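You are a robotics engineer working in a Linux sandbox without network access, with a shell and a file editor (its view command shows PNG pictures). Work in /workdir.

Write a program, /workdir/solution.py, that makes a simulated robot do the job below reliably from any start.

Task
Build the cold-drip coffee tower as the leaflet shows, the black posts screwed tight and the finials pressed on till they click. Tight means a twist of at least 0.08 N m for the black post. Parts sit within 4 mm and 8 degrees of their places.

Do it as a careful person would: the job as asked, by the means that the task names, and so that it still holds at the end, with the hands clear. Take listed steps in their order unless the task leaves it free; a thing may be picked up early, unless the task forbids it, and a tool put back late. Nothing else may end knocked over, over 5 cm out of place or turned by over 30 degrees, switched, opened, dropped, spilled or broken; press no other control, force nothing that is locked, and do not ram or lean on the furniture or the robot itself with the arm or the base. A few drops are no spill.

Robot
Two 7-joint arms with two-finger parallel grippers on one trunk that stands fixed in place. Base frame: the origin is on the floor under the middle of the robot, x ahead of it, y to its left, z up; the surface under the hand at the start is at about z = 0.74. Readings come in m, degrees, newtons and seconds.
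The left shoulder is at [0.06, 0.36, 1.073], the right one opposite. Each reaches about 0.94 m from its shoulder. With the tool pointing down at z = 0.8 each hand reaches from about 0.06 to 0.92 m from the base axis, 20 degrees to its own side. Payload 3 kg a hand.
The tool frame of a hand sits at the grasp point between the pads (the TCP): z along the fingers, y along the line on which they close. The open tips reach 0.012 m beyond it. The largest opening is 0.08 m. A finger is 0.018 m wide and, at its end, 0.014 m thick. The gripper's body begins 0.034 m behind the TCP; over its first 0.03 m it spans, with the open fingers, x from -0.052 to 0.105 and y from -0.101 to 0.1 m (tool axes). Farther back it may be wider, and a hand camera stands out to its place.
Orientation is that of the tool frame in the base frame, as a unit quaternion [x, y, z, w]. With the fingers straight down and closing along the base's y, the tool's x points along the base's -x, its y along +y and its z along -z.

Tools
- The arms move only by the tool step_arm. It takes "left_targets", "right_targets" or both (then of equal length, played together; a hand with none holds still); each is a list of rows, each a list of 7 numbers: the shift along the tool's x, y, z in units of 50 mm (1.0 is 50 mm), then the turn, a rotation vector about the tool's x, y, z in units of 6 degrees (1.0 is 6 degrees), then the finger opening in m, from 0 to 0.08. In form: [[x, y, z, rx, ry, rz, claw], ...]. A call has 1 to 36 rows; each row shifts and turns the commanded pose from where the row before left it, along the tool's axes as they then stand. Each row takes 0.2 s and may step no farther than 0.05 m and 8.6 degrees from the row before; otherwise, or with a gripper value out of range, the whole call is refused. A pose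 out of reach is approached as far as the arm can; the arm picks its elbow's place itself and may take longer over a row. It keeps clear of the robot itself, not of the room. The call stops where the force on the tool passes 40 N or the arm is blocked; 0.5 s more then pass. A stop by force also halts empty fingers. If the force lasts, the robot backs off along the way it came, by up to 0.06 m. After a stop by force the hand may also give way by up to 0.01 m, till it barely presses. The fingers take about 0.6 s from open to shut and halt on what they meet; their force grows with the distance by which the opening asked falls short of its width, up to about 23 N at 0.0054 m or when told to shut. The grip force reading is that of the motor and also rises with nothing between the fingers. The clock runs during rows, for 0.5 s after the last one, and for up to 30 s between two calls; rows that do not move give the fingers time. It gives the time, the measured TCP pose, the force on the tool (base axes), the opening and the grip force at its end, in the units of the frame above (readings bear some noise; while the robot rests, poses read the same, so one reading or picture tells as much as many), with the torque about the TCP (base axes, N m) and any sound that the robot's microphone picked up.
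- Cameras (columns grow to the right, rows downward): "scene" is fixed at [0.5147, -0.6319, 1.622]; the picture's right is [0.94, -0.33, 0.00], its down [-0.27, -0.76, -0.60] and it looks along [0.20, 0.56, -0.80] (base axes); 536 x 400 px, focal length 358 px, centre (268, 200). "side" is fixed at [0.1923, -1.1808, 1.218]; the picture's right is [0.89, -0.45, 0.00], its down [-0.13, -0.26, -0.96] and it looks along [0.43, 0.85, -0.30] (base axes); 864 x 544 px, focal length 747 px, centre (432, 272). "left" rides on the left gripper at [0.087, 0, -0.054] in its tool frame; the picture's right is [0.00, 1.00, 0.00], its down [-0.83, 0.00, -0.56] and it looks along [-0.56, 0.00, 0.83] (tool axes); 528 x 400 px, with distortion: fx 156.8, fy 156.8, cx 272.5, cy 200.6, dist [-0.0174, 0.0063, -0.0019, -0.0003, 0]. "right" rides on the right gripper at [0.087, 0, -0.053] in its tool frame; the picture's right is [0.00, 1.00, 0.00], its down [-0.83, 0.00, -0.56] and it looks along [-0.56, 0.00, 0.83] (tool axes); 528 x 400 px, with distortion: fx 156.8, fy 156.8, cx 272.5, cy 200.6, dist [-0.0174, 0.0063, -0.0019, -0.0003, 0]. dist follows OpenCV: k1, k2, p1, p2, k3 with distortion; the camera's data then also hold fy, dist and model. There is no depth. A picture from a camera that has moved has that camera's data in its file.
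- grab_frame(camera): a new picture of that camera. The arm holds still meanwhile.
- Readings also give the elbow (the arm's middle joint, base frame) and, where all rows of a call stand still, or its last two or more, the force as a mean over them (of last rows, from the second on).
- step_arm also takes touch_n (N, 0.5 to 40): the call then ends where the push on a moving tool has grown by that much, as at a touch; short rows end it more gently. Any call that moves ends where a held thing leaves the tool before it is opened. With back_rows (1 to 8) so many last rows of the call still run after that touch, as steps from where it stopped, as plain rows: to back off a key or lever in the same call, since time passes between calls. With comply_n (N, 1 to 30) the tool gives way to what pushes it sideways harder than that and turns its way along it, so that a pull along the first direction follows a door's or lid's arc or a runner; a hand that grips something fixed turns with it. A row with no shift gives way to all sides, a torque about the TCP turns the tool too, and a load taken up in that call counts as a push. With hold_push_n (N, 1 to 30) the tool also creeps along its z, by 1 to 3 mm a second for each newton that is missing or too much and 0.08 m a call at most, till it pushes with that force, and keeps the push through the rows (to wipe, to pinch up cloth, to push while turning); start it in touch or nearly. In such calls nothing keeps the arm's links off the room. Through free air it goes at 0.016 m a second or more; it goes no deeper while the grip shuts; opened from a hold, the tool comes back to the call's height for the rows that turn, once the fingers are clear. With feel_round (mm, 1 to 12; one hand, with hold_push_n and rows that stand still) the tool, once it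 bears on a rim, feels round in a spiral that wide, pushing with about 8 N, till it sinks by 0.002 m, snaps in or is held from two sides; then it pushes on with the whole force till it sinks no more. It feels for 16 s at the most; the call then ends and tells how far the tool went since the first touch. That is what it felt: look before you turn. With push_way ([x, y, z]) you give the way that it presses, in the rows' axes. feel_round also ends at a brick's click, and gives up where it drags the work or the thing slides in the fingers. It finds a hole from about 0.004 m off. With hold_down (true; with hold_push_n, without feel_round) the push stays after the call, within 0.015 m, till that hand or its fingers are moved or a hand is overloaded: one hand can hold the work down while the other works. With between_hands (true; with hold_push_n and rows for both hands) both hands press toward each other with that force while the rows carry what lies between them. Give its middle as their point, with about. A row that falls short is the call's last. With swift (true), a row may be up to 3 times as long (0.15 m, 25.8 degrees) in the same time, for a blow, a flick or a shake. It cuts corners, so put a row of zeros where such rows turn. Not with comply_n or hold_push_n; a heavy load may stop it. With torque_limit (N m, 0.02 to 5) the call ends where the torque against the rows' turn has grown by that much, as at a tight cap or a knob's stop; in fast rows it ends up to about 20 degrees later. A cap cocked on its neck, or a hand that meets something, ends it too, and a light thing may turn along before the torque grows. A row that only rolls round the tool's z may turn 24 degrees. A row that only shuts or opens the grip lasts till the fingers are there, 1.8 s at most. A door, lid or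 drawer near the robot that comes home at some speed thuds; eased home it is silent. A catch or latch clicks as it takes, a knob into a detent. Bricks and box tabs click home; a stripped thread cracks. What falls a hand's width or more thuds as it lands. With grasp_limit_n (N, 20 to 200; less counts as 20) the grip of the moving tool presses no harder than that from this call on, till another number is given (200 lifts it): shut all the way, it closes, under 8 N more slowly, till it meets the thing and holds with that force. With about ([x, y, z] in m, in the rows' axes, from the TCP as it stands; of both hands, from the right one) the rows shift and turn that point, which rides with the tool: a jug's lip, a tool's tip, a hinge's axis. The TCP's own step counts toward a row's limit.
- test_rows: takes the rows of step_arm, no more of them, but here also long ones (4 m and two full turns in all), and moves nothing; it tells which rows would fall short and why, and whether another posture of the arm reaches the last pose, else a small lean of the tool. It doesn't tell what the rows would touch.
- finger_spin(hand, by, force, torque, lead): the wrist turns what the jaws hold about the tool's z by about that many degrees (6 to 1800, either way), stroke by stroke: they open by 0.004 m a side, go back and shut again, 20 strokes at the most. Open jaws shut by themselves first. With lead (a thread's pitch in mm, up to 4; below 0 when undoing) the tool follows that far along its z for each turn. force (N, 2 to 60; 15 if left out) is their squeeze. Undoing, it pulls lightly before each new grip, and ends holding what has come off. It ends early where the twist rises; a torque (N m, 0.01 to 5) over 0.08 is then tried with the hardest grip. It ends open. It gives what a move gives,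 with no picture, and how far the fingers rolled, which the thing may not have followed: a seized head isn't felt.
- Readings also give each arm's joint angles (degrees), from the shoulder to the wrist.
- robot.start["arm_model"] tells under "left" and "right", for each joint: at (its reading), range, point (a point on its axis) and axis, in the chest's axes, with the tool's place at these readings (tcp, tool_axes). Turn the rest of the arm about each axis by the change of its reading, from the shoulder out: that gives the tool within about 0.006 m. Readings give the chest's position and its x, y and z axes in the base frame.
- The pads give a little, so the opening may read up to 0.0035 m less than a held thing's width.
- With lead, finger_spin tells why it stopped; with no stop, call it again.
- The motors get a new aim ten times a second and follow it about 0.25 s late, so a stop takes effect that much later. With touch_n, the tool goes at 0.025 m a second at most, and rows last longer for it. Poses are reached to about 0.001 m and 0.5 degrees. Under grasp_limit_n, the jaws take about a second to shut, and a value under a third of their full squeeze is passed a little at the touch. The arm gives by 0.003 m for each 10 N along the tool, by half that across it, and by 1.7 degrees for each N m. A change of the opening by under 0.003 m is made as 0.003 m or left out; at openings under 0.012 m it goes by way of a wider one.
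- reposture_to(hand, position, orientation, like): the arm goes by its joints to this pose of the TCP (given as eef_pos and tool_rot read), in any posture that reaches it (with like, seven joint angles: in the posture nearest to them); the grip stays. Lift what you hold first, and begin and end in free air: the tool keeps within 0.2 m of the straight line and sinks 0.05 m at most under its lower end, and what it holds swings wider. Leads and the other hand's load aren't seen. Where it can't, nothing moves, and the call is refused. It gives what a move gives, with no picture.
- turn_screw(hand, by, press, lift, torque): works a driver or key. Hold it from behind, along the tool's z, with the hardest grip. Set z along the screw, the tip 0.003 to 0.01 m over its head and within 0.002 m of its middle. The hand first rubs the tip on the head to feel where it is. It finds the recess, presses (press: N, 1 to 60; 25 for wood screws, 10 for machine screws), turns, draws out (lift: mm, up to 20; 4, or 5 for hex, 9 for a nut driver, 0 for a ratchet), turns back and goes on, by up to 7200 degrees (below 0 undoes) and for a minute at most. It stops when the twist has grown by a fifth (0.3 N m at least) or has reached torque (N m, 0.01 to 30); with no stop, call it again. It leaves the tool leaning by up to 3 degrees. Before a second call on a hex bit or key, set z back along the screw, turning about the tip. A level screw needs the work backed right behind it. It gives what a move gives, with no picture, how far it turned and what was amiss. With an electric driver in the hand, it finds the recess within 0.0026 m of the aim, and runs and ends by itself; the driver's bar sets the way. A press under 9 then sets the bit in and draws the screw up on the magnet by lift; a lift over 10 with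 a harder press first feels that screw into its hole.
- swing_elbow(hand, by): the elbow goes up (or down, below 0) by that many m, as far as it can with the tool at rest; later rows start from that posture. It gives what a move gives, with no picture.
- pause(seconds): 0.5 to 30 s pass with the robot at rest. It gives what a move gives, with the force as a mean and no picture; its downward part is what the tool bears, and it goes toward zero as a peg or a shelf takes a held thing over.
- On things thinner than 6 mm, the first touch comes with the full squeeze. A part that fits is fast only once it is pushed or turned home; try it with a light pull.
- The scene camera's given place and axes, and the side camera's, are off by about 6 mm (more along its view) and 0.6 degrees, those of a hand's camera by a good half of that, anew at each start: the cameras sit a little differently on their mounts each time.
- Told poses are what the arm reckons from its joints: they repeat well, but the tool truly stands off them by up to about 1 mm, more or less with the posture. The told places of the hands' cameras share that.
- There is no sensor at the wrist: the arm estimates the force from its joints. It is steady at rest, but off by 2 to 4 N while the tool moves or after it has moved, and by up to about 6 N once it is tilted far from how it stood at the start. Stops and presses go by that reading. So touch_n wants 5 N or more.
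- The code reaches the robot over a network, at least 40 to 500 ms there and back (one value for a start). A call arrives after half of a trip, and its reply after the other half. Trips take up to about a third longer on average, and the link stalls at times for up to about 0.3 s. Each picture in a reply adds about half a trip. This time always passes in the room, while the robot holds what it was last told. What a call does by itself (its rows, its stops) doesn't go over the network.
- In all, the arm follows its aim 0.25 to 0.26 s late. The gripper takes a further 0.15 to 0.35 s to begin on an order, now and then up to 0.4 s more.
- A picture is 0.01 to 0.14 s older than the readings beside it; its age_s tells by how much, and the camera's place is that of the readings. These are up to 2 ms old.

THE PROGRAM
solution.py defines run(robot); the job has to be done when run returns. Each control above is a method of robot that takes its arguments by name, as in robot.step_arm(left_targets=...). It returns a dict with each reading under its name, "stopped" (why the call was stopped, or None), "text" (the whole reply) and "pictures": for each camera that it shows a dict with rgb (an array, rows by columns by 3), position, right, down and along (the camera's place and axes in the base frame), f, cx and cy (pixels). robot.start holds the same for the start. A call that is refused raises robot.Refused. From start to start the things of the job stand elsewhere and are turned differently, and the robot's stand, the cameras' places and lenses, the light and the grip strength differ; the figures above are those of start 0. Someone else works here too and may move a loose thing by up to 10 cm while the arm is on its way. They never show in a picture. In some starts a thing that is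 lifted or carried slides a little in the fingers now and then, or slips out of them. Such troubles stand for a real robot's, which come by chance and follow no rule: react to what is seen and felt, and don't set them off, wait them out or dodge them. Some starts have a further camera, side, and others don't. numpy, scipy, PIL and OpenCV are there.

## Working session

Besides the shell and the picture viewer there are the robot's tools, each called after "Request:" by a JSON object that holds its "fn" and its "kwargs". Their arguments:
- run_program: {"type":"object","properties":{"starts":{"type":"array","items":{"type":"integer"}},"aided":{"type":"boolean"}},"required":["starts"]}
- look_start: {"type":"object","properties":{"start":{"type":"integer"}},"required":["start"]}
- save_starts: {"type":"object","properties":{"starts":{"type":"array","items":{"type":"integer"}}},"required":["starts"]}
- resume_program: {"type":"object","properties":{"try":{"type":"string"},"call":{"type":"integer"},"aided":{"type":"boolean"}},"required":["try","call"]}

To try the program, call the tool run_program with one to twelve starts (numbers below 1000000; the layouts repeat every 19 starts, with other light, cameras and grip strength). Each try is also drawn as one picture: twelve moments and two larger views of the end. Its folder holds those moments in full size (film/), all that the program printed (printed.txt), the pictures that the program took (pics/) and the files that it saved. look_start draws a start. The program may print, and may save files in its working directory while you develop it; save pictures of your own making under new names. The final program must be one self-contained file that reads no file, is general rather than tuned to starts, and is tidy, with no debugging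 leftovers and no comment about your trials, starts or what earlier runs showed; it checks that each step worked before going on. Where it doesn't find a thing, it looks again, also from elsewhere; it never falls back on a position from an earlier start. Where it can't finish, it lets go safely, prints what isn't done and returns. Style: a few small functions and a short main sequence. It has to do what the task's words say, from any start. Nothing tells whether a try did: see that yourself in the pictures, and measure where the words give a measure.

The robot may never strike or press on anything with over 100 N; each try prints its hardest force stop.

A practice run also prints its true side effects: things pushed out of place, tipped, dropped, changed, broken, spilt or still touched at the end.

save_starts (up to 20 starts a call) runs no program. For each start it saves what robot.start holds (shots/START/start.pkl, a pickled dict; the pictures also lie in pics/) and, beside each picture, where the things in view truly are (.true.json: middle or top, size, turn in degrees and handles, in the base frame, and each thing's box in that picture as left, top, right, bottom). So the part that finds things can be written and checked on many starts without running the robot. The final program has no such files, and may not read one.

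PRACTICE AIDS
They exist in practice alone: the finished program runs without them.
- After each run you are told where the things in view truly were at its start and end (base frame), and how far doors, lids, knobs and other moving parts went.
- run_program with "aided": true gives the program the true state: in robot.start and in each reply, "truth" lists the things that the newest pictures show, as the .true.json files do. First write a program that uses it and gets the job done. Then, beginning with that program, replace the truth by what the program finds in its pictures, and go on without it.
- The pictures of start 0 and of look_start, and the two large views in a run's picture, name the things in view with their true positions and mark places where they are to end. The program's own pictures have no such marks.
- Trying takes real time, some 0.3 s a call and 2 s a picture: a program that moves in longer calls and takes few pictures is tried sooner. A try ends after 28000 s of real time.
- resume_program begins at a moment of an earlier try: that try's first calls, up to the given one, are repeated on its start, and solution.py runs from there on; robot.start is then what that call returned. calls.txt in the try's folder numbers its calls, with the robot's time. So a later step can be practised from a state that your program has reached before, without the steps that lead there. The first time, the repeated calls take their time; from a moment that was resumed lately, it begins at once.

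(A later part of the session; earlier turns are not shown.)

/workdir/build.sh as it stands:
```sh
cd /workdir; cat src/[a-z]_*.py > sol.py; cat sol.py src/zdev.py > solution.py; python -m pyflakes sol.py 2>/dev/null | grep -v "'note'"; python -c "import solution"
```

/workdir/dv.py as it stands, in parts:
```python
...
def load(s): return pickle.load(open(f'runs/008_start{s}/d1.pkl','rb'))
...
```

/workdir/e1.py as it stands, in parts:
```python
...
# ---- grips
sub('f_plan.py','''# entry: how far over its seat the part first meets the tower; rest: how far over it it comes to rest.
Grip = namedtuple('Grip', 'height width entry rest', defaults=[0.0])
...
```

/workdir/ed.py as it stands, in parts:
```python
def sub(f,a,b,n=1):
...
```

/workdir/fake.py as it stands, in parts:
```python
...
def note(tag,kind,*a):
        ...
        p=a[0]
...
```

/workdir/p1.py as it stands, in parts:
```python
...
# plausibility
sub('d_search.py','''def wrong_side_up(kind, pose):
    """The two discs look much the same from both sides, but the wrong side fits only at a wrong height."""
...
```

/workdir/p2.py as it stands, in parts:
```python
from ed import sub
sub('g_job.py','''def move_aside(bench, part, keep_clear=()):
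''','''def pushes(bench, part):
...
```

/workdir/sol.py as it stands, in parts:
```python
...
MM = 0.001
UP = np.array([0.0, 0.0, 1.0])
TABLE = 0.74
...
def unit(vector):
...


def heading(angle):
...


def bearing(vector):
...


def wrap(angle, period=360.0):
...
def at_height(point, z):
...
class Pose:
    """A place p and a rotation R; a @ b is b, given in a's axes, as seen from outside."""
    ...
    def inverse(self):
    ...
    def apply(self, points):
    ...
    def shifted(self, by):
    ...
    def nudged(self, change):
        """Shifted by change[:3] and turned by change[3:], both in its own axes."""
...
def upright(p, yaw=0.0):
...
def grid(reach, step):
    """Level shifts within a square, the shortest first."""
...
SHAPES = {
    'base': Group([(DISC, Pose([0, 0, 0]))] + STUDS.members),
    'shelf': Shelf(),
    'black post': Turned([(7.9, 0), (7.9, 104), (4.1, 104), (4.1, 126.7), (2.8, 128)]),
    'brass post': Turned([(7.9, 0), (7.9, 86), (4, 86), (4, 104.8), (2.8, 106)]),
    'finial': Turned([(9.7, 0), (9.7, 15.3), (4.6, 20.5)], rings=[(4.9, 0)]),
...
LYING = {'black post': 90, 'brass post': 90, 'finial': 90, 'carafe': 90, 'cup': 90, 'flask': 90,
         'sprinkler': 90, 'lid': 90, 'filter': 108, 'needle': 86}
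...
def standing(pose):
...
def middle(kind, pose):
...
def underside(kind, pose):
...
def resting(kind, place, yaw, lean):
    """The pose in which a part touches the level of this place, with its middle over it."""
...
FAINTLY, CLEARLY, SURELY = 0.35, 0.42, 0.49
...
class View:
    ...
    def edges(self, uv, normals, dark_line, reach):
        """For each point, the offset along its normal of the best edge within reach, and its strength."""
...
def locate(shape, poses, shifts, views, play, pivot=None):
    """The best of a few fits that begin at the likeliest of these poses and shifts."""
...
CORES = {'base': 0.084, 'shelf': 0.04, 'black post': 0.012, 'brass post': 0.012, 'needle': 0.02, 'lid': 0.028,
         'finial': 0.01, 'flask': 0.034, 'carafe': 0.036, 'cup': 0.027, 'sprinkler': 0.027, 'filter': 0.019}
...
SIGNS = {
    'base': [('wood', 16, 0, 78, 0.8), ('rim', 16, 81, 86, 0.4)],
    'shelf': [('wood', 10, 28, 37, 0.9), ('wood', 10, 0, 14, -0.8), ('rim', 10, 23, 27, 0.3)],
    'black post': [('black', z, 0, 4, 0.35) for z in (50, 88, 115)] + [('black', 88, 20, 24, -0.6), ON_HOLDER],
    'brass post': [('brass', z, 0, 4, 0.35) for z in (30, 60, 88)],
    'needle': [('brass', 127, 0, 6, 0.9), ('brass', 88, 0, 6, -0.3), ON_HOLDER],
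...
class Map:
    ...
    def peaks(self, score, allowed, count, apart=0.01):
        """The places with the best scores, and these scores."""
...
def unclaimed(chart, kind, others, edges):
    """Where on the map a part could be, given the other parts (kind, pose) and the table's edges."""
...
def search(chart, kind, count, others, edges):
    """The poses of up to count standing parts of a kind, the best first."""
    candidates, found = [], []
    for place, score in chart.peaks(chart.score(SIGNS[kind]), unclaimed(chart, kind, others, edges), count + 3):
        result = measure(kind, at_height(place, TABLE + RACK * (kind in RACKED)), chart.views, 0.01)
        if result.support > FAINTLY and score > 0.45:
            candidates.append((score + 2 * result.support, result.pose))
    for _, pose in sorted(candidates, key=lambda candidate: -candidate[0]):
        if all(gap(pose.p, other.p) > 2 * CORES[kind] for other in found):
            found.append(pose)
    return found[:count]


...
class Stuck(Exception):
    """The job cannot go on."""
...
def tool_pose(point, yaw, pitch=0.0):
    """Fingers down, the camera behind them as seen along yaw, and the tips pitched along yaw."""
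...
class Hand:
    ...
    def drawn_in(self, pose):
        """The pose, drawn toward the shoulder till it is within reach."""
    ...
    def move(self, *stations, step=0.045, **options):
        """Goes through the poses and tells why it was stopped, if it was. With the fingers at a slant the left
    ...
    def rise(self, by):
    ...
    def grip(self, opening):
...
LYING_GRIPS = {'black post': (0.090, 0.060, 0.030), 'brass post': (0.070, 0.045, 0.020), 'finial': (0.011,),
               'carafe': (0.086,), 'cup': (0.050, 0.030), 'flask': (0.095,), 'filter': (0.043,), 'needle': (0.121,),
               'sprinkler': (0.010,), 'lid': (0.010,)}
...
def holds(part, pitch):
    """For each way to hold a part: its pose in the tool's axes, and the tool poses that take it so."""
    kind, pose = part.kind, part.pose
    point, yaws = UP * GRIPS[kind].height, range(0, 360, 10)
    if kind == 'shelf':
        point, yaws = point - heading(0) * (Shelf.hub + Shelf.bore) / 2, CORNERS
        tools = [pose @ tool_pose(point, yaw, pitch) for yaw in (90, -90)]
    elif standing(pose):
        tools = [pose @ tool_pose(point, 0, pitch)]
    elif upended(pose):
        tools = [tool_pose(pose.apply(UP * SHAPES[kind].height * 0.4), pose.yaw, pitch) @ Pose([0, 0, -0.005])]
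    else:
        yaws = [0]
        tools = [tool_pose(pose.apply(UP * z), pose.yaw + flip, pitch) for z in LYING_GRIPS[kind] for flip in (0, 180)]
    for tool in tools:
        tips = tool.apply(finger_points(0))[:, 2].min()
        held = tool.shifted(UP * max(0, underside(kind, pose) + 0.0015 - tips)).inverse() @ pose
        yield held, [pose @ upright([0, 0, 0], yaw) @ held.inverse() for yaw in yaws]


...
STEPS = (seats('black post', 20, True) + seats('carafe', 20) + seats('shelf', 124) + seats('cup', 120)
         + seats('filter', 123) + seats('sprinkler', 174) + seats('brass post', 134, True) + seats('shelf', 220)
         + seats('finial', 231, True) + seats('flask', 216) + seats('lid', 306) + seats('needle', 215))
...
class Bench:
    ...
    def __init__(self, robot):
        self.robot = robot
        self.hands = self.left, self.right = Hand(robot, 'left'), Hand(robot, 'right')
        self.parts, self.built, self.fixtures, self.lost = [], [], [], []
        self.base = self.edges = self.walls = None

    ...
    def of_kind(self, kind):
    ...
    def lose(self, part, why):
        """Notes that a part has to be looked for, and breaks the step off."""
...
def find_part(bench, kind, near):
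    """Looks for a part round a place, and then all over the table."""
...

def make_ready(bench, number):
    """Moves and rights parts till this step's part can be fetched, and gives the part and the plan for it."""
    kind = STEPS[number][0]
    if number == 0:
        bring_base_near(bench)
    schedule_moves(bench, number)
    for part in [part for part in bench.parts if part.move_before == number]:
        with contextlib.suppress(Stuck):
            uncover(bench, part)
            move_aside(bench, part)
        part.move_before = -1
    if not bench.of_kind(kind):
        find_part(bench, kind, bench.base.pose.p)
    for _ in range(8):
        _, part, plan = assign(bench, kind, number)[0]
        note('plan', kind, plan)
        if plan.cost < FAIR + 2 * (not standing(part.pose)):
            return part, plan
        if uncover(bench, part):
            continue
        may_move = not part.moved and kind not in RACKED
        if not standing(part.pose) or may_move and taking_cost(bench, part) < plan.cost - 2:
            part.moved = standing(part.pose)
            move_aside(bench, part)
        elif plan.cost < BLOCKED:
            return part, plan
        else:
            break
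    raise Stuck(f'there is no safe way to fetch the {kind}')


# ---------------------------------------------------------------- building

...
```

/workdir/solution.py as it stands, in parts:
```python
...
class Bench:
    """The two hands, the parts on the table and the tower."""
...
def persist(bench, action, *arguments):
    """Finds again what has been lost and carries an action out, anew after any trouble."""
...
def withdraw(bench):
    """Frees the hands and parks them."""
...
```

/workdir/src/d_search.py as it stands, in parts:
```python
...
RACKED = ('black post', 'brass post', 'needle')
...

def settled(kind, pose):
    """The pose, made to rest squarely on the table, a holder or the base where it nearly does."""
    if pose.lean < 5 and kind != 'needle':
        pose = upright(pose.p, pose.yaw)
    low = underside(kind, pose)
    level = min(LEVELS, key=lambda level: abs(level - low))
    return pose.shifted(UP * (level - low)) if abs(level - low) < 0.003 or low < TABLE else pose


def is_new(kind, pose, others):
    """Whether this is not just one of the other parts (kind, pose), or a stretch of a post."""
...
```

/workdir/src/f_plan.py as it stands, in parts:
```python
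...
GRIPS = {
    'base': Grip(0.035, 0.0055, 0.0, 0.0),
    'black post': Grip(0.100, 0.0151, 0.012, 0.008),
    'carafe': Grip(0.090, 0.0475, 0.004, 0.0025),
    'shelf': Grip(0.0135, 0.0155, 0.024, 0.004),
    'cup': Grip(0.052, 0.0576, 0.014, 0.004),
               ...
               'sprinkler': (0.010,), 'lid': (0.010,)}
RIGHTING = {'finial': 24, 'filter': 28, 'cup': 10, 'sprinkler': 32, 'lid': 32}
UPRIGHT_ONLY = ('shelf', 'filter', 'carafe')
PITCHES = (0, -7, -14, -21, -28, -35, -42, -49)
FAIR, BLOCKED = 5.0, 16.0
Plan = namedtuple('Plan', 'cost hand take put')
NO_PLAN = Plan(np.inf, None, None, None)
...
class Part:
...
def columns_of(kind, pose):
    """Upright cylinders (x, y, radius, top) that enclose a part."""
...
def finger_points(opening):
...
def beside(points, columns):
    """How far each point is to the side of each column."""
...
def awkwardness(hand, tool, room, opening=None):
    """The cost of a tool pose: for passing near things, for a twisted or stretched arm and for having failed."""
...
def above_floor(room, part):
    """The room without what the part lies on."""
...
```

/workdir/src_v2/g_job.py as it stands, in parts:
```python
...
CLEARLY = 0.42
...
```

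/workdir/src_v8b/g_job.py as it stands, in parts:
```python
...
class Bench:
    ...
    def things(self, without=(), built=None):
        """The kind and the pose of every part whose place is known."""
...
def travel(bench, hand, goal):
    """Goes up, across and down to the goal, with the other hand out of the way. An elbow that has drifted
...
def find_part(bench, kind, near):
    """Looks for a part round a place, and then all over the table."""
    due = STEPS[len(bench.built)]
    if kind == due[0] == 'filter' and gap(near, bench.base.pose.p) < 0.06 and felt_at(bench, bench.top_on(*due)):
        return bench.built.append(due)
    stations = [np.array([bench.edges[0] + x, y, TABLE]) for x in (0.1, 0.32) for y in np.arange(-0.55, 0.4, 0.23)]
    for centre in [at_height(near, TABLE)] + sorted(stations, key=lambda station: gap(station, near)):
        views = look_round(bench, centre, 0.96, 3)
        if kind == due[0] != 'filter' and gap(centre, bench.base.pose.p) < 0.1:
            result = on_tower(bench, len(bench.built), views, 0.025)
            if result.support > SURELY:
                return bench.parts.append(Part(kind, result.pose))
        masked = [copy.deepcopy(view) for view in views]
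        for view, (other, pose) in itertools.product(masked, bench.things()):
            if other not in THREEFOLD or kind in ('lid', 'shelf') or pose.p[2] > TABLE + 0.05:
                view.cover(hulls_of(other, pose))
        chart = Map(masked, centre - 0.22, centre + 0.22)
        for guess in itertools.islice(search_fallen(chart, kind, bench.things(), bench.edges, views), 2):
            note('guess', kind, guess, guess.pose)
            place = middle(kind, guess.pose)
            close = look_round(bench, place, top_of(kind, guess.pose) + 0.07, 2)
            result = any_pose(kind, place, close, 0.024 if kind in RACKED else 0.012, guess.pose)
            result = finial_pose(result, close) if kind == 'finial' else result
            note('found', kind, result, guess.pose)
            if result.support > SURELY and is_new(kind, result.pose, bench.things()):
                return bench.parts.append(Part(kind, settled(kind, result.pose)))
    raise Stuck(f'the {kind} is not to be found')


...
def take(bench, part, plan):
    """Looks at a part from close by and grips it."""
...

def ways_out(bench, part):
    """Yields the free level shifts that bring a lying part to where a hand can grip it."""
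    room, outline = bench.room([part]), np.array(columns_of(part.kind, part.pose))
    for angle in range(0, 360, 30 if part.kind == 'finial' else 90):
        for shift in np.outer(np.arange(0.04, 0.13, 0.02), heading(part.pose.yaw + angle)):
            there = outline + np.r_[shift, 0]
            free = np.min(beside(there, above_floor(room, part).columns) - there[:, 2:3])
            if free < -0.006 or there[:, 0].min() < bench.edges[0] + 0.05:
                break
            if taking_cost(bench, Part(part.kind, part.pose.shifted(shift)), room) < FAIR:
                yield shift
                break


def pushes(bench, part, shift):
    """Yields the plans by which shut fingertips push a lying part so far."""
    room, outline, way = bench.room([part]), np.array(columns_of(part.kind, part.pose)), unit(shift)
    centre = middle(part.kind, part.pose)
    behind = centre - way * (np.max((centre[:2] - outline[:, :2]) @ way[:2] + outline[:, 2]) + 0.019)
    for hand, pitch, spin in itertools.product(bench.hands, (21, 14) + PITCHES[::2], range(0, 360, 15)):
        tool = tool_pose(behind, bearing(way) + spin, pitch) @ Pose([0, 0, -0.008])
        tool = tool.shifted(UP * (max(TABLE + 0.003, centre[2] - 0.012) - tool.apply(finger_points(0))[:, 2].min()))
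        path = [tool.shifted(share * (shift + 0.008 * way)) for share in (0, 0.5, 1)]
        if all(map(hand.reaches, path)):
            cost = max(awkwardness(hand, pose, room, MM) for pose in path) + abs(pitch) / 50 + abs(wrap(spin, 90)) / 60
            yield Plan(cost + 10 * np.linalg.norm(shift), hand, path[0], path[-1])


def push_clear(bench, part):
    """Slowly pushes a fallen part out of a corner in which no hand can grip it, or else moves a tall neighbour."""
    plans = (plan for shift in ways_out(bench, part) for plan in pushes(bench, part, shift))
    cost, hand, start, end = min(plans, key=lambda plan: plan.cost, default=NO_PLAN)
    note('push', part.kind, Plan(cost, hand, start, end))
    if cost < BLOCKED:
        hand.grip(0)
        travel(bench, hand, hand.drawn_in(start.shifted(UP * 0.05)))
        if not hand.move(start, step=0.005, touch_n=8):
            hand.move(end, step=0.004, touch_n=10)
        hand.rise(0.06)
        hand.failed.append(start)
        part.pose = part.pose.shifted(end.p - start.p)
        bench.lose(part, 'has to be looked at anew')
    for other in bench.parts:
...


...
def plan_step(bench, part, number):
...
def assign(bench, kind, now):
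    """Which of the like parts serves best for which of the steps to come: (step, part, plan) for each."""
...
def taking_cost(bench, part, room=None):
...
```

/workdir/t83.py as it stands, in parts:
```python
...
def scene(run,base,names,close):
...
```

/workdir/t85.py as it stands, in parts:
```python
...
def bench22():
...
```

View /workdir/pics/a.png

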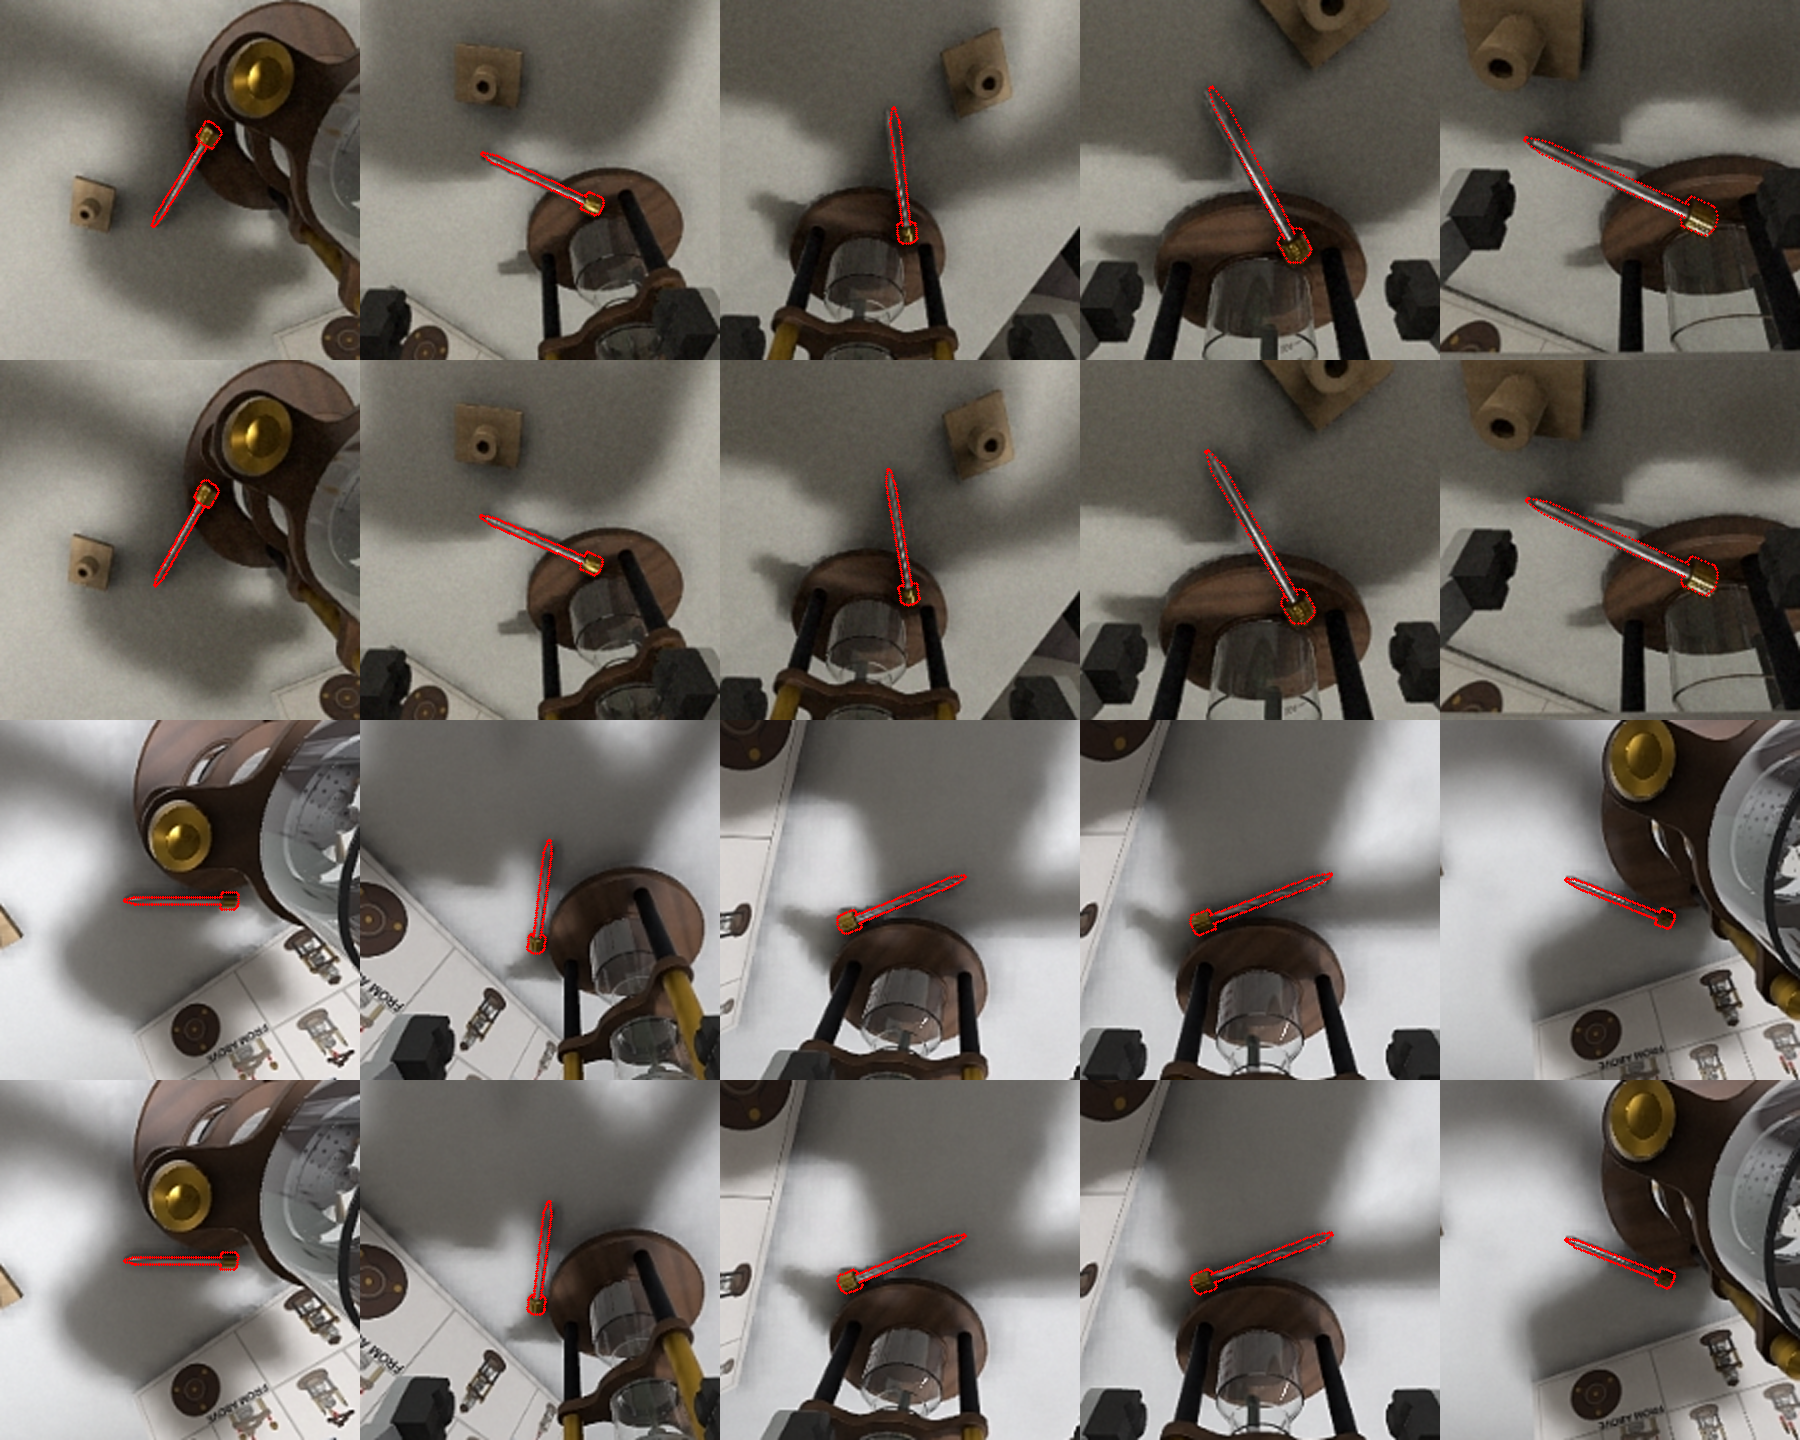

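```bash
cd /workdir; python - <<'E'
from ed import sub
sub('d_search.py',"""def settled(kind, pose):""","""def polished(kind, pose, views):
    \"\"\"A finer pose for a long part that lies or leans, as a highlight along it is easily taken for its edge.\"\"\"
    pivot = upright(middle(kind, pose), pose.yaw)
    poses = [pivot.nudged([0, 0, 0, 0, tilt, spin]) @ pivot.inverse() @ pose
             for tilt in range(-6, 7, 2) for spin in range(-4, 5, 2)]
    shifts = np.vstack([grid(0.004, MM) + UP * z * MM for z in range(-4, 5, 2)])
    return locate(SHAPES[kind], poses, shifts, views, [0.002, 0.002, 0.002, 0, 3, 3]).pose


def settled(kind, pose):""")
sub('g_job.py',"""            if result.support > SURELY and is_new(kind, result.pose, bench.things()):
                return bench.parts.append(Part(kind, settled(kind, result.pose)))
""","""            if result.support > (CLEARLY if kind == 'needle' else SURELY) and is_new(kind, result.pose, bench.things()):
                long_way = kind in RACKED and result.pose.lean > 5
                pose = polished(kind, result.pose, close + views) if long_way else result.pose
                return bench.parts.append(Part(kind, settled(kind, pose)))
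""")
sub('f_plan.py',"""RIGHTING = {""","""PINCHES = {'black post': (0.010, 0.050, 0.095), 'brass post': (0.010, 0.045, 0.078), 'needle': (0.022, 0.045, 0.115)}
RIGHTING = {""")
sub('g_job.py',"""def ways_out(bench, part):
    \"\"\"Yields the free level shifts that bring a lying part to where a hand can grip it.\"\"\"
    room, outline = bench.room([part]), np.array(columns_of(part.kind, part.pose))
    for angle in range(0, 360, 30 if part.kind == 'finial' else 90):
        for shift in np.outer(np.arange(0.04, 0.13, 0.02), heading(part.pose.yaw + angle)):
            there = outline + np.r_[shift, 0]
            free = np.min(beside(there, above_floor(room, part).columns) - there[:, 2:3])
            if free < -0.006 or there[:, 0].min() < bench.edges[0] + 0.05:
                break
            if taking_cost(bench, Part(part.kind, part.pose.shifted(shift)), room) < FAIR:
                yield shift
                break


def pushes(bench, part, shift):
    \"\"\"Yields the plans by which shut fingertips push a lying part so far.\"\"\"
    room, outline, way = bench.room([part]), np.array(columns_of(part.kind, part.pose)), unit(shift)
    centre = middle(part.kind, part.pose)
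    behind = centre - way * (np.max((centre[:2] - outline[:, :2]) @ way[:2] + outline[:, 2]) + 0.019)
    for hand, pitch, spin in itertools.product(bench.hands, (21, 14) + PITCHES[::2], range(0, 360, 15)):
        tool = tool_pose(behind, bearing(way) + spin, pitch) @ Pose([0, 0, -0.008])
        tool = tool.shifted(UP * (max(TABLE + 0.003, centre[2] - 0.012) - tool.apply(finger_points(0))[:, 2].min()))
        path = [tool.shifted(share * (shift + 0.008 * way)) for share in (0, 0.5, 1)]
        if all(map(hand.reaches, path)):
            cost = max(awkwardness(hand, pose, room, MM) for pose in path) + abs(pitch) / 50 + abs(wrap(spin, 90)) / 60
            yield Plan(cost + 10 * np.linalg.norm(shift), hand, path[0], path[-1])


def push_clear(bench, part):
    \"\"\"Slowly pushes a fallen part out of a corner in which no hand can grip it, or else moves a tall neighbour.\"\"\"
    plans = (plan for shift in ways_out(bench, part) for plan in pushes(bench, part, shift))
    cost, hand, start, end = min(plans, key=lambda plan: plan.cost, default=NO_PLAN)
    note('push', part.kind, Plan(cost, hand, start, end))
    if cost < BLOCKED:
        hand.grip(0)
        travel(bench, hand, hand.drawn_in(start.shifted(UP * 0.05)))
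        if not hand.move(start, step=0.005, touch_n=8):
            hand.move(end, step=0.004, touch_n=10)
        hand.rise(0.06)
""","""def lies_free(bench, part, room):
    outline = np.array(columns_of(part.kind, part.pose))
    return (np.min(beside(outline, room.columns) - outline[:, 2:3]) > -0.006
            and outline[:, 0].min() > bench.edges[0] + 0.05)


def ways_out(bench, part):
    \"\"\"Yields the free level shifts that bring a lying part to where a hand can grip it.\"\"\"
    room = bench.room([part])
    for angle in range(0, 360, 30 if part.kind == 'finial' else 90):
        for shift in np.outer(np.arange(0.04, 0.13, 0.02), heading(part.pose.yaw + angle)):
            there = Part(part.kind, part.pose.shifted(shift))
            if not lies_free(bench, there, above_floor(room, part)):
                break
            if taking_cost(bench, there, room) < FAIR:
                yield shift
                break


def strokes(bench, room, point, yaw, level, shift, opening):
    \"\"\"Yields the plans by which fingertips come down to a level at this point and shift from there.\"\"\"
    for hand, pitch in itertools.product(bench.hands, (28, 21, 14) + PITCHES):
        tool = tool_pose(point, yaw, pitch) @ Pose([0, 0, -0.008])
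        tool = tool.shifted(UP * (level - tool.apply(finger_points(0))[:, 2].min()))
        path = [tool.shifted(share * shift) for share in (0, 0.5, 1)]
        if all(map(hand.reaches, path)):
            cost = max(awkwardness(hand, pose, room, opening + MM) for pose in path)
            yield Plan(cost + abs(pitch) / 50 + 10 * np.linalg.norm(shift), hand, path[0], path[-1])


def pushes(bench, part):
    \"\"\"Yields the ways in which shut fingertips can push a lying part clear: an extra cost, a plan and the opening.\"\"\"
    room, centre = bench.room([part]), middle(part.kind, part.pose)
    outline, level = np.array(columns_of(part.kind, part.pose)), max(TABLE + 0.003, centre[2] - 0.012)
    for shift, spin in itertools.product(ways_out(bench, part), range(0, 360, 15)):
        way = unit(shift)
        behind = centre - way * (np.max((centre[:2] - outline[:, :2]) @ way[:2] + outline[:, 2]) + 0.019)
        for plan in strokes(bench, room, behind, bearing(way) + spin, level, shift + 0.008 * way, 0):
            yield abs(wrap(spin, 90)) / 60, plan, 0


def draws(bench, part):
    \"\"\"Yields, like pushes, the ways to pinch a long part, even askew, and to draw it clear behind the fingers.\"\"\"
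    kind, room = part.kind, bench.room([part])
    for z, back, skew in itertools.product(PINCHES.get(kind, ()), (0, 180), range(-54, 55, 18)):
        point, yaw = part.pose.apply(UP * z), part.pose.yaw + skew
        flat = resting(kind, at_height(point, TABLE), yaw, LYING[kind])
        flat = flat.shifted(at_height(point - flat.apply(UP * z), 0))
        for shift in np.outer(np.arange(0.05, 0.18, 0.03), heading(yaw + back)):
            there = Part(kind, flat.shifted(shift))
            if lies_free(bench, there, room) and taking_cost(bench, there, room) < FAIR:
                opening = GRIPS[kind].width + 0.016 + abs(skew) / 2500
                level = max(underside(kind, part.pose) + MM, point[2] - 0.01)
                for flip in (0, 180):
                    for plan in strokes(bench, above_floor(room, part), point, yaw + flip, level, shift, opening):
                        yield abs(skew) / 40, plan, opening
                break


def get_clear(bench, part):
    \"\"\"Slowly pushes or draws a fallen part out of a corner in which no hand can take it, or moves a tall neighbour.\"\"\"
    _, (cost, hand, start, end), opening = min(itertools.chain(pushes(bench, part), draws(bench, part)),
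                                               key=lambda way: way[0] + way[1].cost, default=(0, NO_PLAN, 0))
    note('push %.3f' % opening, part.kind, Plan(cost, hand, start, end))
    if cost < BLOCKED:
        hand.grip(opening)
        travel(bench, hand, hand.drawn_in(start.shifted(UP * 0.05)))
        if not hand.move(start, step=0.005, touch_n=8) or hand.pose.p[2] < start.p[2] + 0.002:
            hand.grip(0)
            hand.move(end, step=0.004, touch_n=12)
            hand.grip(opening)
        hand.rise(0.06)
""")
sub('g_job.py',"        push_clear(bench, part)","        get_clear(bench, part)")
E
sed -i 's/push_clear/get_clear/g' fake.py
cat > t87.py <<'E'
from t85 import *
for c in sys.argv[1:]:
    if c=='22': B,V,C,kind,centre=bench22(); num=1
    else: B,V,C=t83.scene(*t83.CASES[c]); kind='needle'; num=17
    B.fixtures=B.fixtures+[(*f[:2],.011,TABLE+.035) for f in B.fixtures if f[2]==.032]
    _,pose=pickle.load(open(f'states/fallen{c}.pkl','rb')); pose=settled(kind,polished(kind,pose,C+V)); p=Part(kind,pose); B.parts.append(p)
    print(c,pose.p*1e3,pose.lean,pose.yaw,'plan',plan_step(B,p,num).cost,'taking',taking_cost(B,p)); t=time.time()
    W=sorted(itertools.chain(pushes(B,p),draws(B,p)),key=lambda w:w[0]+w[1].cost)
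    for e,pl,op in W[:4]: print('  %.2f %.2f'%(e,pl.cost),pl.hand.side,pl.take.p*1e3,'yaw %.0f pitch %.0f'%(pl.take.yaw,180-pl.take.lean),pl.put.p*1e3,op)
    print(len(W),'%.1f s'%(time.time()-t))
    if c=='22':
        for n,q,pl in assign(B,kind,1): print(n,q.pose.p*1e3,pl.cost,pl.take and (pl.take.p*1e3,pl.take.yaw,pl.take.lean,pl.put.yaw,pl.put.lean))
E
sh build.sh; OMP_NUM_THREADS=1 python t87.py 13 24 22
```

```text
13 [ 623.9 -264.6  741.1] 77.36162035039527 115.31868143669533 plan 721.5915718929766 taking 562.6529894923901
  0.00 2.13 right [ 615.6 -246.9  754.8] yaw 115 pitch 14 [ 662.6 -346.3  754.8] 0.033299999999999996
  0.00 2.21 right [ 615.6 -246.9  754.8] yaw -65 pitch 14 [ 662.6 -346.3  754.8] 0.033299999999999996
  0.00 2.27 right [ 606.4 -227.5  755.4] yaw 115 pitch 21 [ 653.4 -326.9  755.4] 0.033299999999999996
  0.00 2.41 right [ 616.  -247.8  755.4] yaw 115 pitch 21 [ 663.  -347.2  755.4] 0.033299999999999996
708 8.6 s
24 [ 708.9 -161.5  742.9] 85.9622697427645 60.96046744495584 plan inf taking 709.5437505007567
  0.90 4.87 right [ 719.9 -145.2  755.4] yaw 97 pitch 21 [ 733.3 -254.4  755.4] 0.04769999999999999
  1.35 5.02 right [ 720.8 -144.9  755.4] yaw 115 pitch 21 [ 754.6 -217.5  755.4] 0.0549
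  0.90 5.83 right [ 731.3 -126.8  756. ] yaw -83 pitch 35 [ 741.  -206.2  756. ] 0.04769999999999999
  0.90 9.96 right [ 731.4 -127.6  755.9] yaw -83 pitch 42 [ 741.1 -207.   755.9] 0.04769999999999999
135 4.7 s
[array([661.1, -46.7, 740. ])]
base  sup 0.81 [660.9 -46.7 740. ] lean 0 yaw 7
22 [635.4 283.6 756.2] 31.979782325285104 -92.42254522976849 plan 0.6907650786561405 taking 0.6014828325511156
  0.00 2.18 left [636.9 233.3 838.8] yaw -92 pitch 0 [631.   93.4 838.8] 0.031100000000000003
  0.00 2.31 left [636.9 232.3 839.8] yaw -92 pitch 7 [631.   92.5 839.8] 0.031100000000000003
  0.45 1.97 left [636.9 233.3 838.8] yaw -74 pitch 0 [674.5  98.5 838.8] 0.0383
  0.45 1.98 left [636.9 233.3 838.8] yaw 70 pitch 0 [588.1 102.1 838.8] 0.0383
1167 11.5 s
1 [718.1 333.2 752. ] 0.24501690539159424 (array([718.1, 333.2, 852. ]), 80.0, 179.99999914622634, -33.21882918436478, 179.99999829245272)
2 [635.4 283.6 756.2] 0.7642923999533334 (array([637. , 230.7, 841. ]), -100.98132364329999, 148.02021767471484, -113.21882918436478, 179.99999758516347)
```

```bash
cd /workdir; python - <<'E'
from ed import sub
sub('f_plan.py',"""    elif standing(pose):
        tools = [pose @ tool_pose(point, 0, pitch)]
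""","""    elif standing(pose):
        yaws = [yaw for yaw in yaws if kind not in RACKED or abs(heading(yaw)[1]) * pose.lean < 10]
        tools = [pose @ tool_pose(point, 0, pitch)]
""")
sub('f_plan.py',"""        yaws = [0]
        tools = [tool_pose(pose.apply(UP * z), pose.yaw + flip, pitch) for z in LYING_GRIPS[kind] for flip in (0, 180)]
""","""        yaws, heights = [0], LYING_GRIPS[kind][:1 if pose.lean < 70 else None]
        tools = [tool_pose(pose.apply(UP * z), pose.yaw + flip, pitch) for z in heights for flip in (0, 180)]
""")
sub('g_job.py',"""def strokes(bench, room, point, yaw, level, shift, opening):
    \"\"\"Yields the plans by which fingertips come down to a level at this point and shift from there.\"\"\"
""","""def strokes(bench, room, point, yaw, level, shift, opening):
    \"\"\"Yields the plans by which fingertips come down to a level at this point and shift from there.
    The room lacks the part that they move, which only the palm has to keep off.\"\"\"
    everything = bench.room()
""")
sub('g_job.py',"""            cost = max(awkwardness(hand, pose, room, opening + MM) for pose in path)
""","""            cost = max(awkwardness(hand, tool, everything), *(awkwardness(hand, p, room, opening + MM) for p in path))
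""")
sub('g_job.py',"""    if not bench.of_kind(kind):
        find_part(bench, kind, bench.base.pose.p)
    for _ in range(8):
        _, part, plan = assign(bench, kind, number)[0]
""","""    if not bench.of_kind(kind):
        find_part(bench, kind, bench.base.pose.p)
    with contextlib.suppress(Stuck):
        return get_at(bench, number)
    if kind not in bench.doubted:
        bench.doubted.add(kind)
        bench.lose(assign(bench, kind, number)[0][1], 'may not be where it seems to be')
    raise Stuck(f'there is no safe way to fetch the {kind}')


def get_at(bench, number):
    \"\"\"Moves and rights parts till this step's part can be fetched, and gives the part and the plan for it.\"\"\"
    kind = STEPS[number][0]
    for _ in range(8):
        _, part, plan = assign(bench, kind, number)[0]
""")
sub('g_job.py',"""        else:
            break
    raise Stuck(f'there is no safe way to fetch the {kind}')
""","""        else:
            if part.pose.lean > 5:
                get_clear(bench, part)
            break
    raise Stuck(f'no hand gets at the {kind}')
""")
sub('g_job.py',"""def make_ready(bench, number):
    \"\"\"Moves and rights parts till this step's part can be fetched, and gives the part and the plan for it.\"\"\"
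""","""def make_ready(bench, number):
    \"\"\"Makes the moves that are due before a step, and gives the step's part and the plan for it.\"\"\"
""")
sub('g_job.py',"""        self.parts, self.built, self.fixtures, self.lost = [], [], [], []
""","""        self.parts, self.built, self.fixtures, self.lost, self.doubted = [], [], [], [], set()
""")
sub('d_search.py',"""    candidates, found = [], []
    for place, score in chart.peaks(chart.score(SIGNS[kind]), unclaimed(chart, kind, others, edges), count + 3):
""","""    candidates, found, allowed = [], [], unclaimed(chart, kind, others, edges)
    for place, score in chart.peaks(chart.score(SIGNS[kind]), allowed, 2 * count + 4):
""")
E
sh build.sh; cat > t88.py <<'E'
import pickle,glob,numpy as np
from sol import *
np.set_printoptions(precision=2,suppress=True,linewidth=200)
R={}
for f in sorted(glob.glob('/workdir/states/*_cand.pkl')):
    out,th=pickle.load(open(f,'rb'))
    for k,rows in out.items():
        if not len(rows): continue
        P=np.array([p[:2] for kk,p in th if kk==k]); d=np.linalg.norm(rows[:,None,:2]-P,axis=2)
        tr=[int(np.flatnonzero(d[:,i]<.006)[0]) if (d[:,i]<.006).any() else -1 for i in range(len(P))]
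        fa=rows[d.min(1)>2*CORES[k]]; T=rows[tr]; m=lambda r:r[:,2]+2*r[:,3]
        ok=fa[(fa[:,3]>FAINTLY)&(fa[:,2]>.45)]
        R.setdefault(k,[]).append((max(tr),T[:,2].min(),T[:,3].min(),T[:,4].min(),m(T).min()-(m(ok).max() if len(ok) else 0),f[-20:-9]))
for k,v in R.items():
    a=np.array([x[:5] for x in v],float); print('%-11s'%k,'rank max',a[:,0].max(),'min score %.2f sup %.2f wood %.2f'%tuple(a[:,1:4].min(0)),'margins',np.sort(a[:,4])[:4],v[int(a[:,4].argmin())][5],len(v))
E
python t88.py; ps aux | grep t82 | head -2
```

```text
base        rank max 0.0 min score 1.05 sup 0.81 wood 0.78 margins [2.67 2.69 2.71 2.72] start700023 18
shelf       rank max 1.0 min score 0.94 sup 0.63 wood 0.00 margins [2.38 2.52 2.54 2.57] 24_start210 18
brass post  rank max 2.0 min score 0.97 sup 0.64 wood 0.54 margins [1.01 1.21 2.32 2.32] start700015 18
black post  rank max 5.0 min score 0.53 sup 0.51 wood 0.53 margins [0.28 0.62 1.01 1.17] 25_start212 18
needle      rank max 0.0 min score 1.16 sup 0.41 wood 0.80 margins [0.56 0.74 0.98 1.07] 24_start206 18
lid         rank max 0.0 min score 1.00 sup 0.65 wood 0.90 margins [1.14 2.38 2.42 2.42] start700019 18
finial      rank max 2.0 min score 0.83 sup 0.67 wood 0.05 margins [0.8  2.17 2.21 2.33] 25_start212 18
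flask       rank max 1.0 min score 0.82 sup 0.50 wood -0.00 margins [1.91 1.92 1.95 1.99] start700021 18
carafe      rank max 1.0 min score 0.77 sup 0.45 wood -0.00 margins [1.77 1.9  1.92 1.92] start700023 18
cup         rank max 1.0 min score 0.72 sup 0.58 wood -0.00 margins [1.95 1.98 2.   2.01] start700019 18
sprinkler   rank max 0.0 min score 0.68 sup 0.41 wood -0.00 margins [1.5  1.8  1.81 1.82] 24_start202 18
filter      rank max 0.0 min score 0.59 sup 0.51 wood -0.00 margins [1.8  1.8  1.81 1.82] 24_start208 18
agent    25329  0.0  0.0   4320  2672 ?        S    12:46   0:00 grep t82
```

```bash
cd /workdir; for r in 700013 700024; do tail -32 runs/026_start$r/calls.txt | awk '{printf "%s %s %s | ", $1,$2,substr($4,1,4)}'; echo; echo; done; cat src/xexp6.py
```

```text
331 962.9 step | 332 964.8 step | 333 966.9 step | 334 971.8 step | 335 972.1 grab | 336 973.5 step | 337 976.0 step | 338 977.4 step | 339 978.4 step | 340 979.8 step | 341 980.2 grab | 342 983.8 step | 343 984.2 grab | 344 985.9 step | 345 987.9 step | 346 989.3 step | 347 992.1 step | 348 995.2 step | 349 996.2 step | 350 997.9 step | 351 999.1 step | 352 1001.8 step | 353 1002.1 grab | 354 1006.0 step | 355 1006.3 grab | 356 1009.1 step | 357 1009.4 grab | 358 1018.8 step | 359 1019.1 grab | 360 1021.5 step | 361 1021.8 grab | 362 1029.8 step | 

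428 1281.7 step | 429 1283.7 step | 430 1286.2 step | 431 1292.0 step | 432 1292.3 grab | 433 1293.8 step | 434 1296.4 step | 435 1297.9 step | 436 1299.1 step | 437 1300.6 step | 438 1301.0 grab | 439 1305.2 step | 440 1305.5 grab | 441 1307.6 step | 442 1309.7 step | 443 1311.2 step | 444 1314.3 step | 445 1318.2 step | 446 1319.3 step | 447 1321.2 step | 448 1322.3 step | 449 1324.8 step | 450 1325.2 grab | 451 1329.8 step | 452 1330.2 grab | 453 1333.1 step | 454 1333.5 grab | 455 1340.6 step | 456 1341.0 grab | 457 1346.4 step | 458 1346.7 grab | 459 1355.4 step | 


def _run(robot):
  for side,sg in(('left',1),('right',-1)):
    h=Hand(robot,side)
    def T(p,y,pi): return tool_pose([p[0],p[1]*sg,p[2]],y,pi)
    def go(end):
        P=h.between(h.pose,end,0.03); worst=[]
        for k in range(0,len(P),3):
            s=h.move(*P[k:k+3]); worst.append(np.r_[h.reply[side+'_elbow'][1]*1e3*sg,h.joints,np.linalg.norm(h.pose.p-P[k:k+3][-1].p)*1e3])
            if s: print(s); break
        w=np.array(worst); print(side,end.p*1e3,'yaw %.0f lean %.0f'%(end.yaw,end.lean),'ok' if h.reaches(end) else 'NR','rows',len(P),'elbow max %.0f'%w[:,0].max(),'j3 max %.0f'%np.abs(w[:,3]).max(),'j6 min %.0f'%w[:,6].min(),'miss %.1f'%w[:,8].max(),'end',np.round(h.joints))
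    h.go(T([.743,.152,1.0],63*sg,0))
    for p,y,pi in (([.743,.152,.96],63,-42),([.672,.203,.96],-78,48),([.743,.152,.96],63,-42),([.6,.25,.96],-100,45),([.6,.25,.96],-90,-45),([.65,.2,.96],90,45),([.65,.2,.96],0,0),([.7,.1,.96],170,-45),([.7,.1,.96],-170,45),([.65,.2,.96],0,0),([.7,.2,.96],30,-45),([.7,.2,.96],-150,45),([.6,.3,1.1],0,0)):
        end=T(p,y*sg,pi)
        if h.reaches(end): go(end)
        else: print('skip',p,y,pi)
    h.go(h.rest)
```

```bash
cd /workdir; cat > mkres.py <<'E'
# appends a resume harness with embedded states to the dev solution.py
from t85 import *
import os
def P(p): return (np.round(p.p,5).tolist(),np.round(p.R,6).tolist())
def state(B,lost,until):
    fx=[tuple(map(float,f)) for f in B.fixtures]
    if not any(f[2]==.011 for f in fx): fx+=[(*f[:2],.011,TABLE+.035) for f in fx if f[2]==.032]
    return dict(parts=[(p.kind,P(p.pose)) for p in [B.base]+B.parts],built=len(B.built),edges=tuple(map(float,B.edges)),walls=tuple(map(float,B.walls)),fixtures=fx,lost=lost,mounts=[(P(h.mount),h.offset.tolist()) for h in B.hands],until=until)
if not os.path.exists('states/res.pkl'):
    S={}
    B,V,C,kind,c=bench22(); S[271]=state(B,[(kind,c.tolist())],18)
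    for c,clock in(('13',999),('24',1322)):
        B,V,C=t83.scene(*t83.CASES[c]); S[clock]=state(B,[('needle',None)],18)
    pickle.dump(S,open('states/res.pkl','wb'))
S=pickle.load(open('states/res.pkl','rb'))
open('solution.py','a').write('''
STATES=%r
def _run(robot):
    st=STATES[min(STATES,key=lambda c:abs(c-robot.start['clock']))]; bench=Bench(robot)
    bench.base,*bench.parts=[Part(k,Pose(p,Rotation.from_matrix(R).as_matrix())) for k,(p,R) in st['parts']]
    bench.built=list(STEPS[:st['built']]); bench.edges,bench.walls,bench.fixtures=st['edges'],st['walls'],st['fixtures']
    for h,(m,o) in zip(bench.hands,st['mounts']): h.mount,h.offset=Pose(m[0],Rotation.from_matrix(m[1]).as_matrix()),np.array(o)
    bench.lost=[(k,np.array(p) if p else bench.right.pose.p) for k,p in st['lost']]
    try:
        for number in range(st['built'],st['until']): persist(bench,install,number)
    except (Stuck,Trouble,robot.Refused) as reason: print('Stopped',reason)
    withdraw(bench)
'''%S)
E
sh build.sh; OMP_NUM_THREADS=1 python mkres.py; python -c "import solution"
```

```text
[array([661.1, -46.7, 740. ])]
base  sup 0.81 [660.9 -46.7 740. ] lean 0 yaw 7
```

Request:
{"fn": "resume_program", "kwargs": {"try": "026_start700024", "call": 448}}

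```text
start 700024: the program ran to its end; ended at 1619 s after 94 calls; force stops 0; side effects: none; picture: runs/029_start700024/film.png
truly, at the start (base frame, m): tower base middle [0.689, -0.051, 0.756], turned -89.0 degrees; three-armed shelf middle [0.506, 0.157, 0.745], turned -78.0 degrees; three-armed shelf middle [0.662, 0.196, 0.745], turned -96.0 degrees; brass post middle [0.664, 0.315, 0.805], turned -66.0 degrees; brass post middle [0.719, 0.34, 0.805], turned -66.0 degrees; brass post middle [0.774, 0.364, 0.805], turned -66.0 degrees; small carafe middle [0.675, -0.211, 0.784], turned -160.0 degrees; grounds cup middle [0.514, -0.484, 0.77], turned 128.0 degrees; ceramic filter middle [0.475, -0.035, 0.765], turned 149.0 degrees; sprinkler plate middle [0.877, -0.332, 0.747], turned 103.0 degrees; water flask middle [0.746, -0.502, 0.788], turned 61.0 degrees; flask lid middle [0.507, -0.175, 0.748], turned 91.0 degrees; drip needle middle [0.659, -0.313, 0.813], turned -94.0 degrees; black post middle [0.643, 0.363, 0.816], turned -66.0 degrees; brass finial middle [0.6, -0.31, 0.75], turned -23.0 degrees; black post middle [0.698, 0.387, 0.816], turned -66.0 degrees
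truly, at the end (base frame, m): tower base middle [0.672, -0.03, 0.756], turned -87.0 degrees; three-armed shelf middle [0.665, -0.044, 0.869], turned 153.0 degrees; three-armed shelf middle [0.688, -0.029, 0.965], turned -87.0 degrees; brass post middle [0.736, -0.027, 0.927], turned -113.0 degrees; brass post middle [0.637, 0.024, 0.927], turned -113.0 degrees; brass post middle [0.642, -0.087, 0.927], turned 177.0 degrees; small carafe middle [0.672, -0.029, 0.804], turned 93.0 degrees; grounds cup middle [0.673, -0.029, 0.89], turned 145.0 degrees; ceramic filter middle [0.672, -0.029, 0.888], turned 141.0 degrees; sprinkler plate middle [0.673, -0.029, 0.922], turned -55.0 degrees; water flask middle [0.672, -0.03, 1.004], turned 105.0 degrees; flask lid middle [0.672, -0.031, 1.054], turned 105.0 degrees; drip needle middle [0.672, -0.031, 1.017], turned -99.0 degrees; black post middle [0.736, -0.027, 0.824], turned -81.0 degrees; brass finial middle [0.642, -0.087, 0.981], turned -140.0 degrees; black post middle [0.637, 0.024, 0.824], turned -81.0 degrees
```

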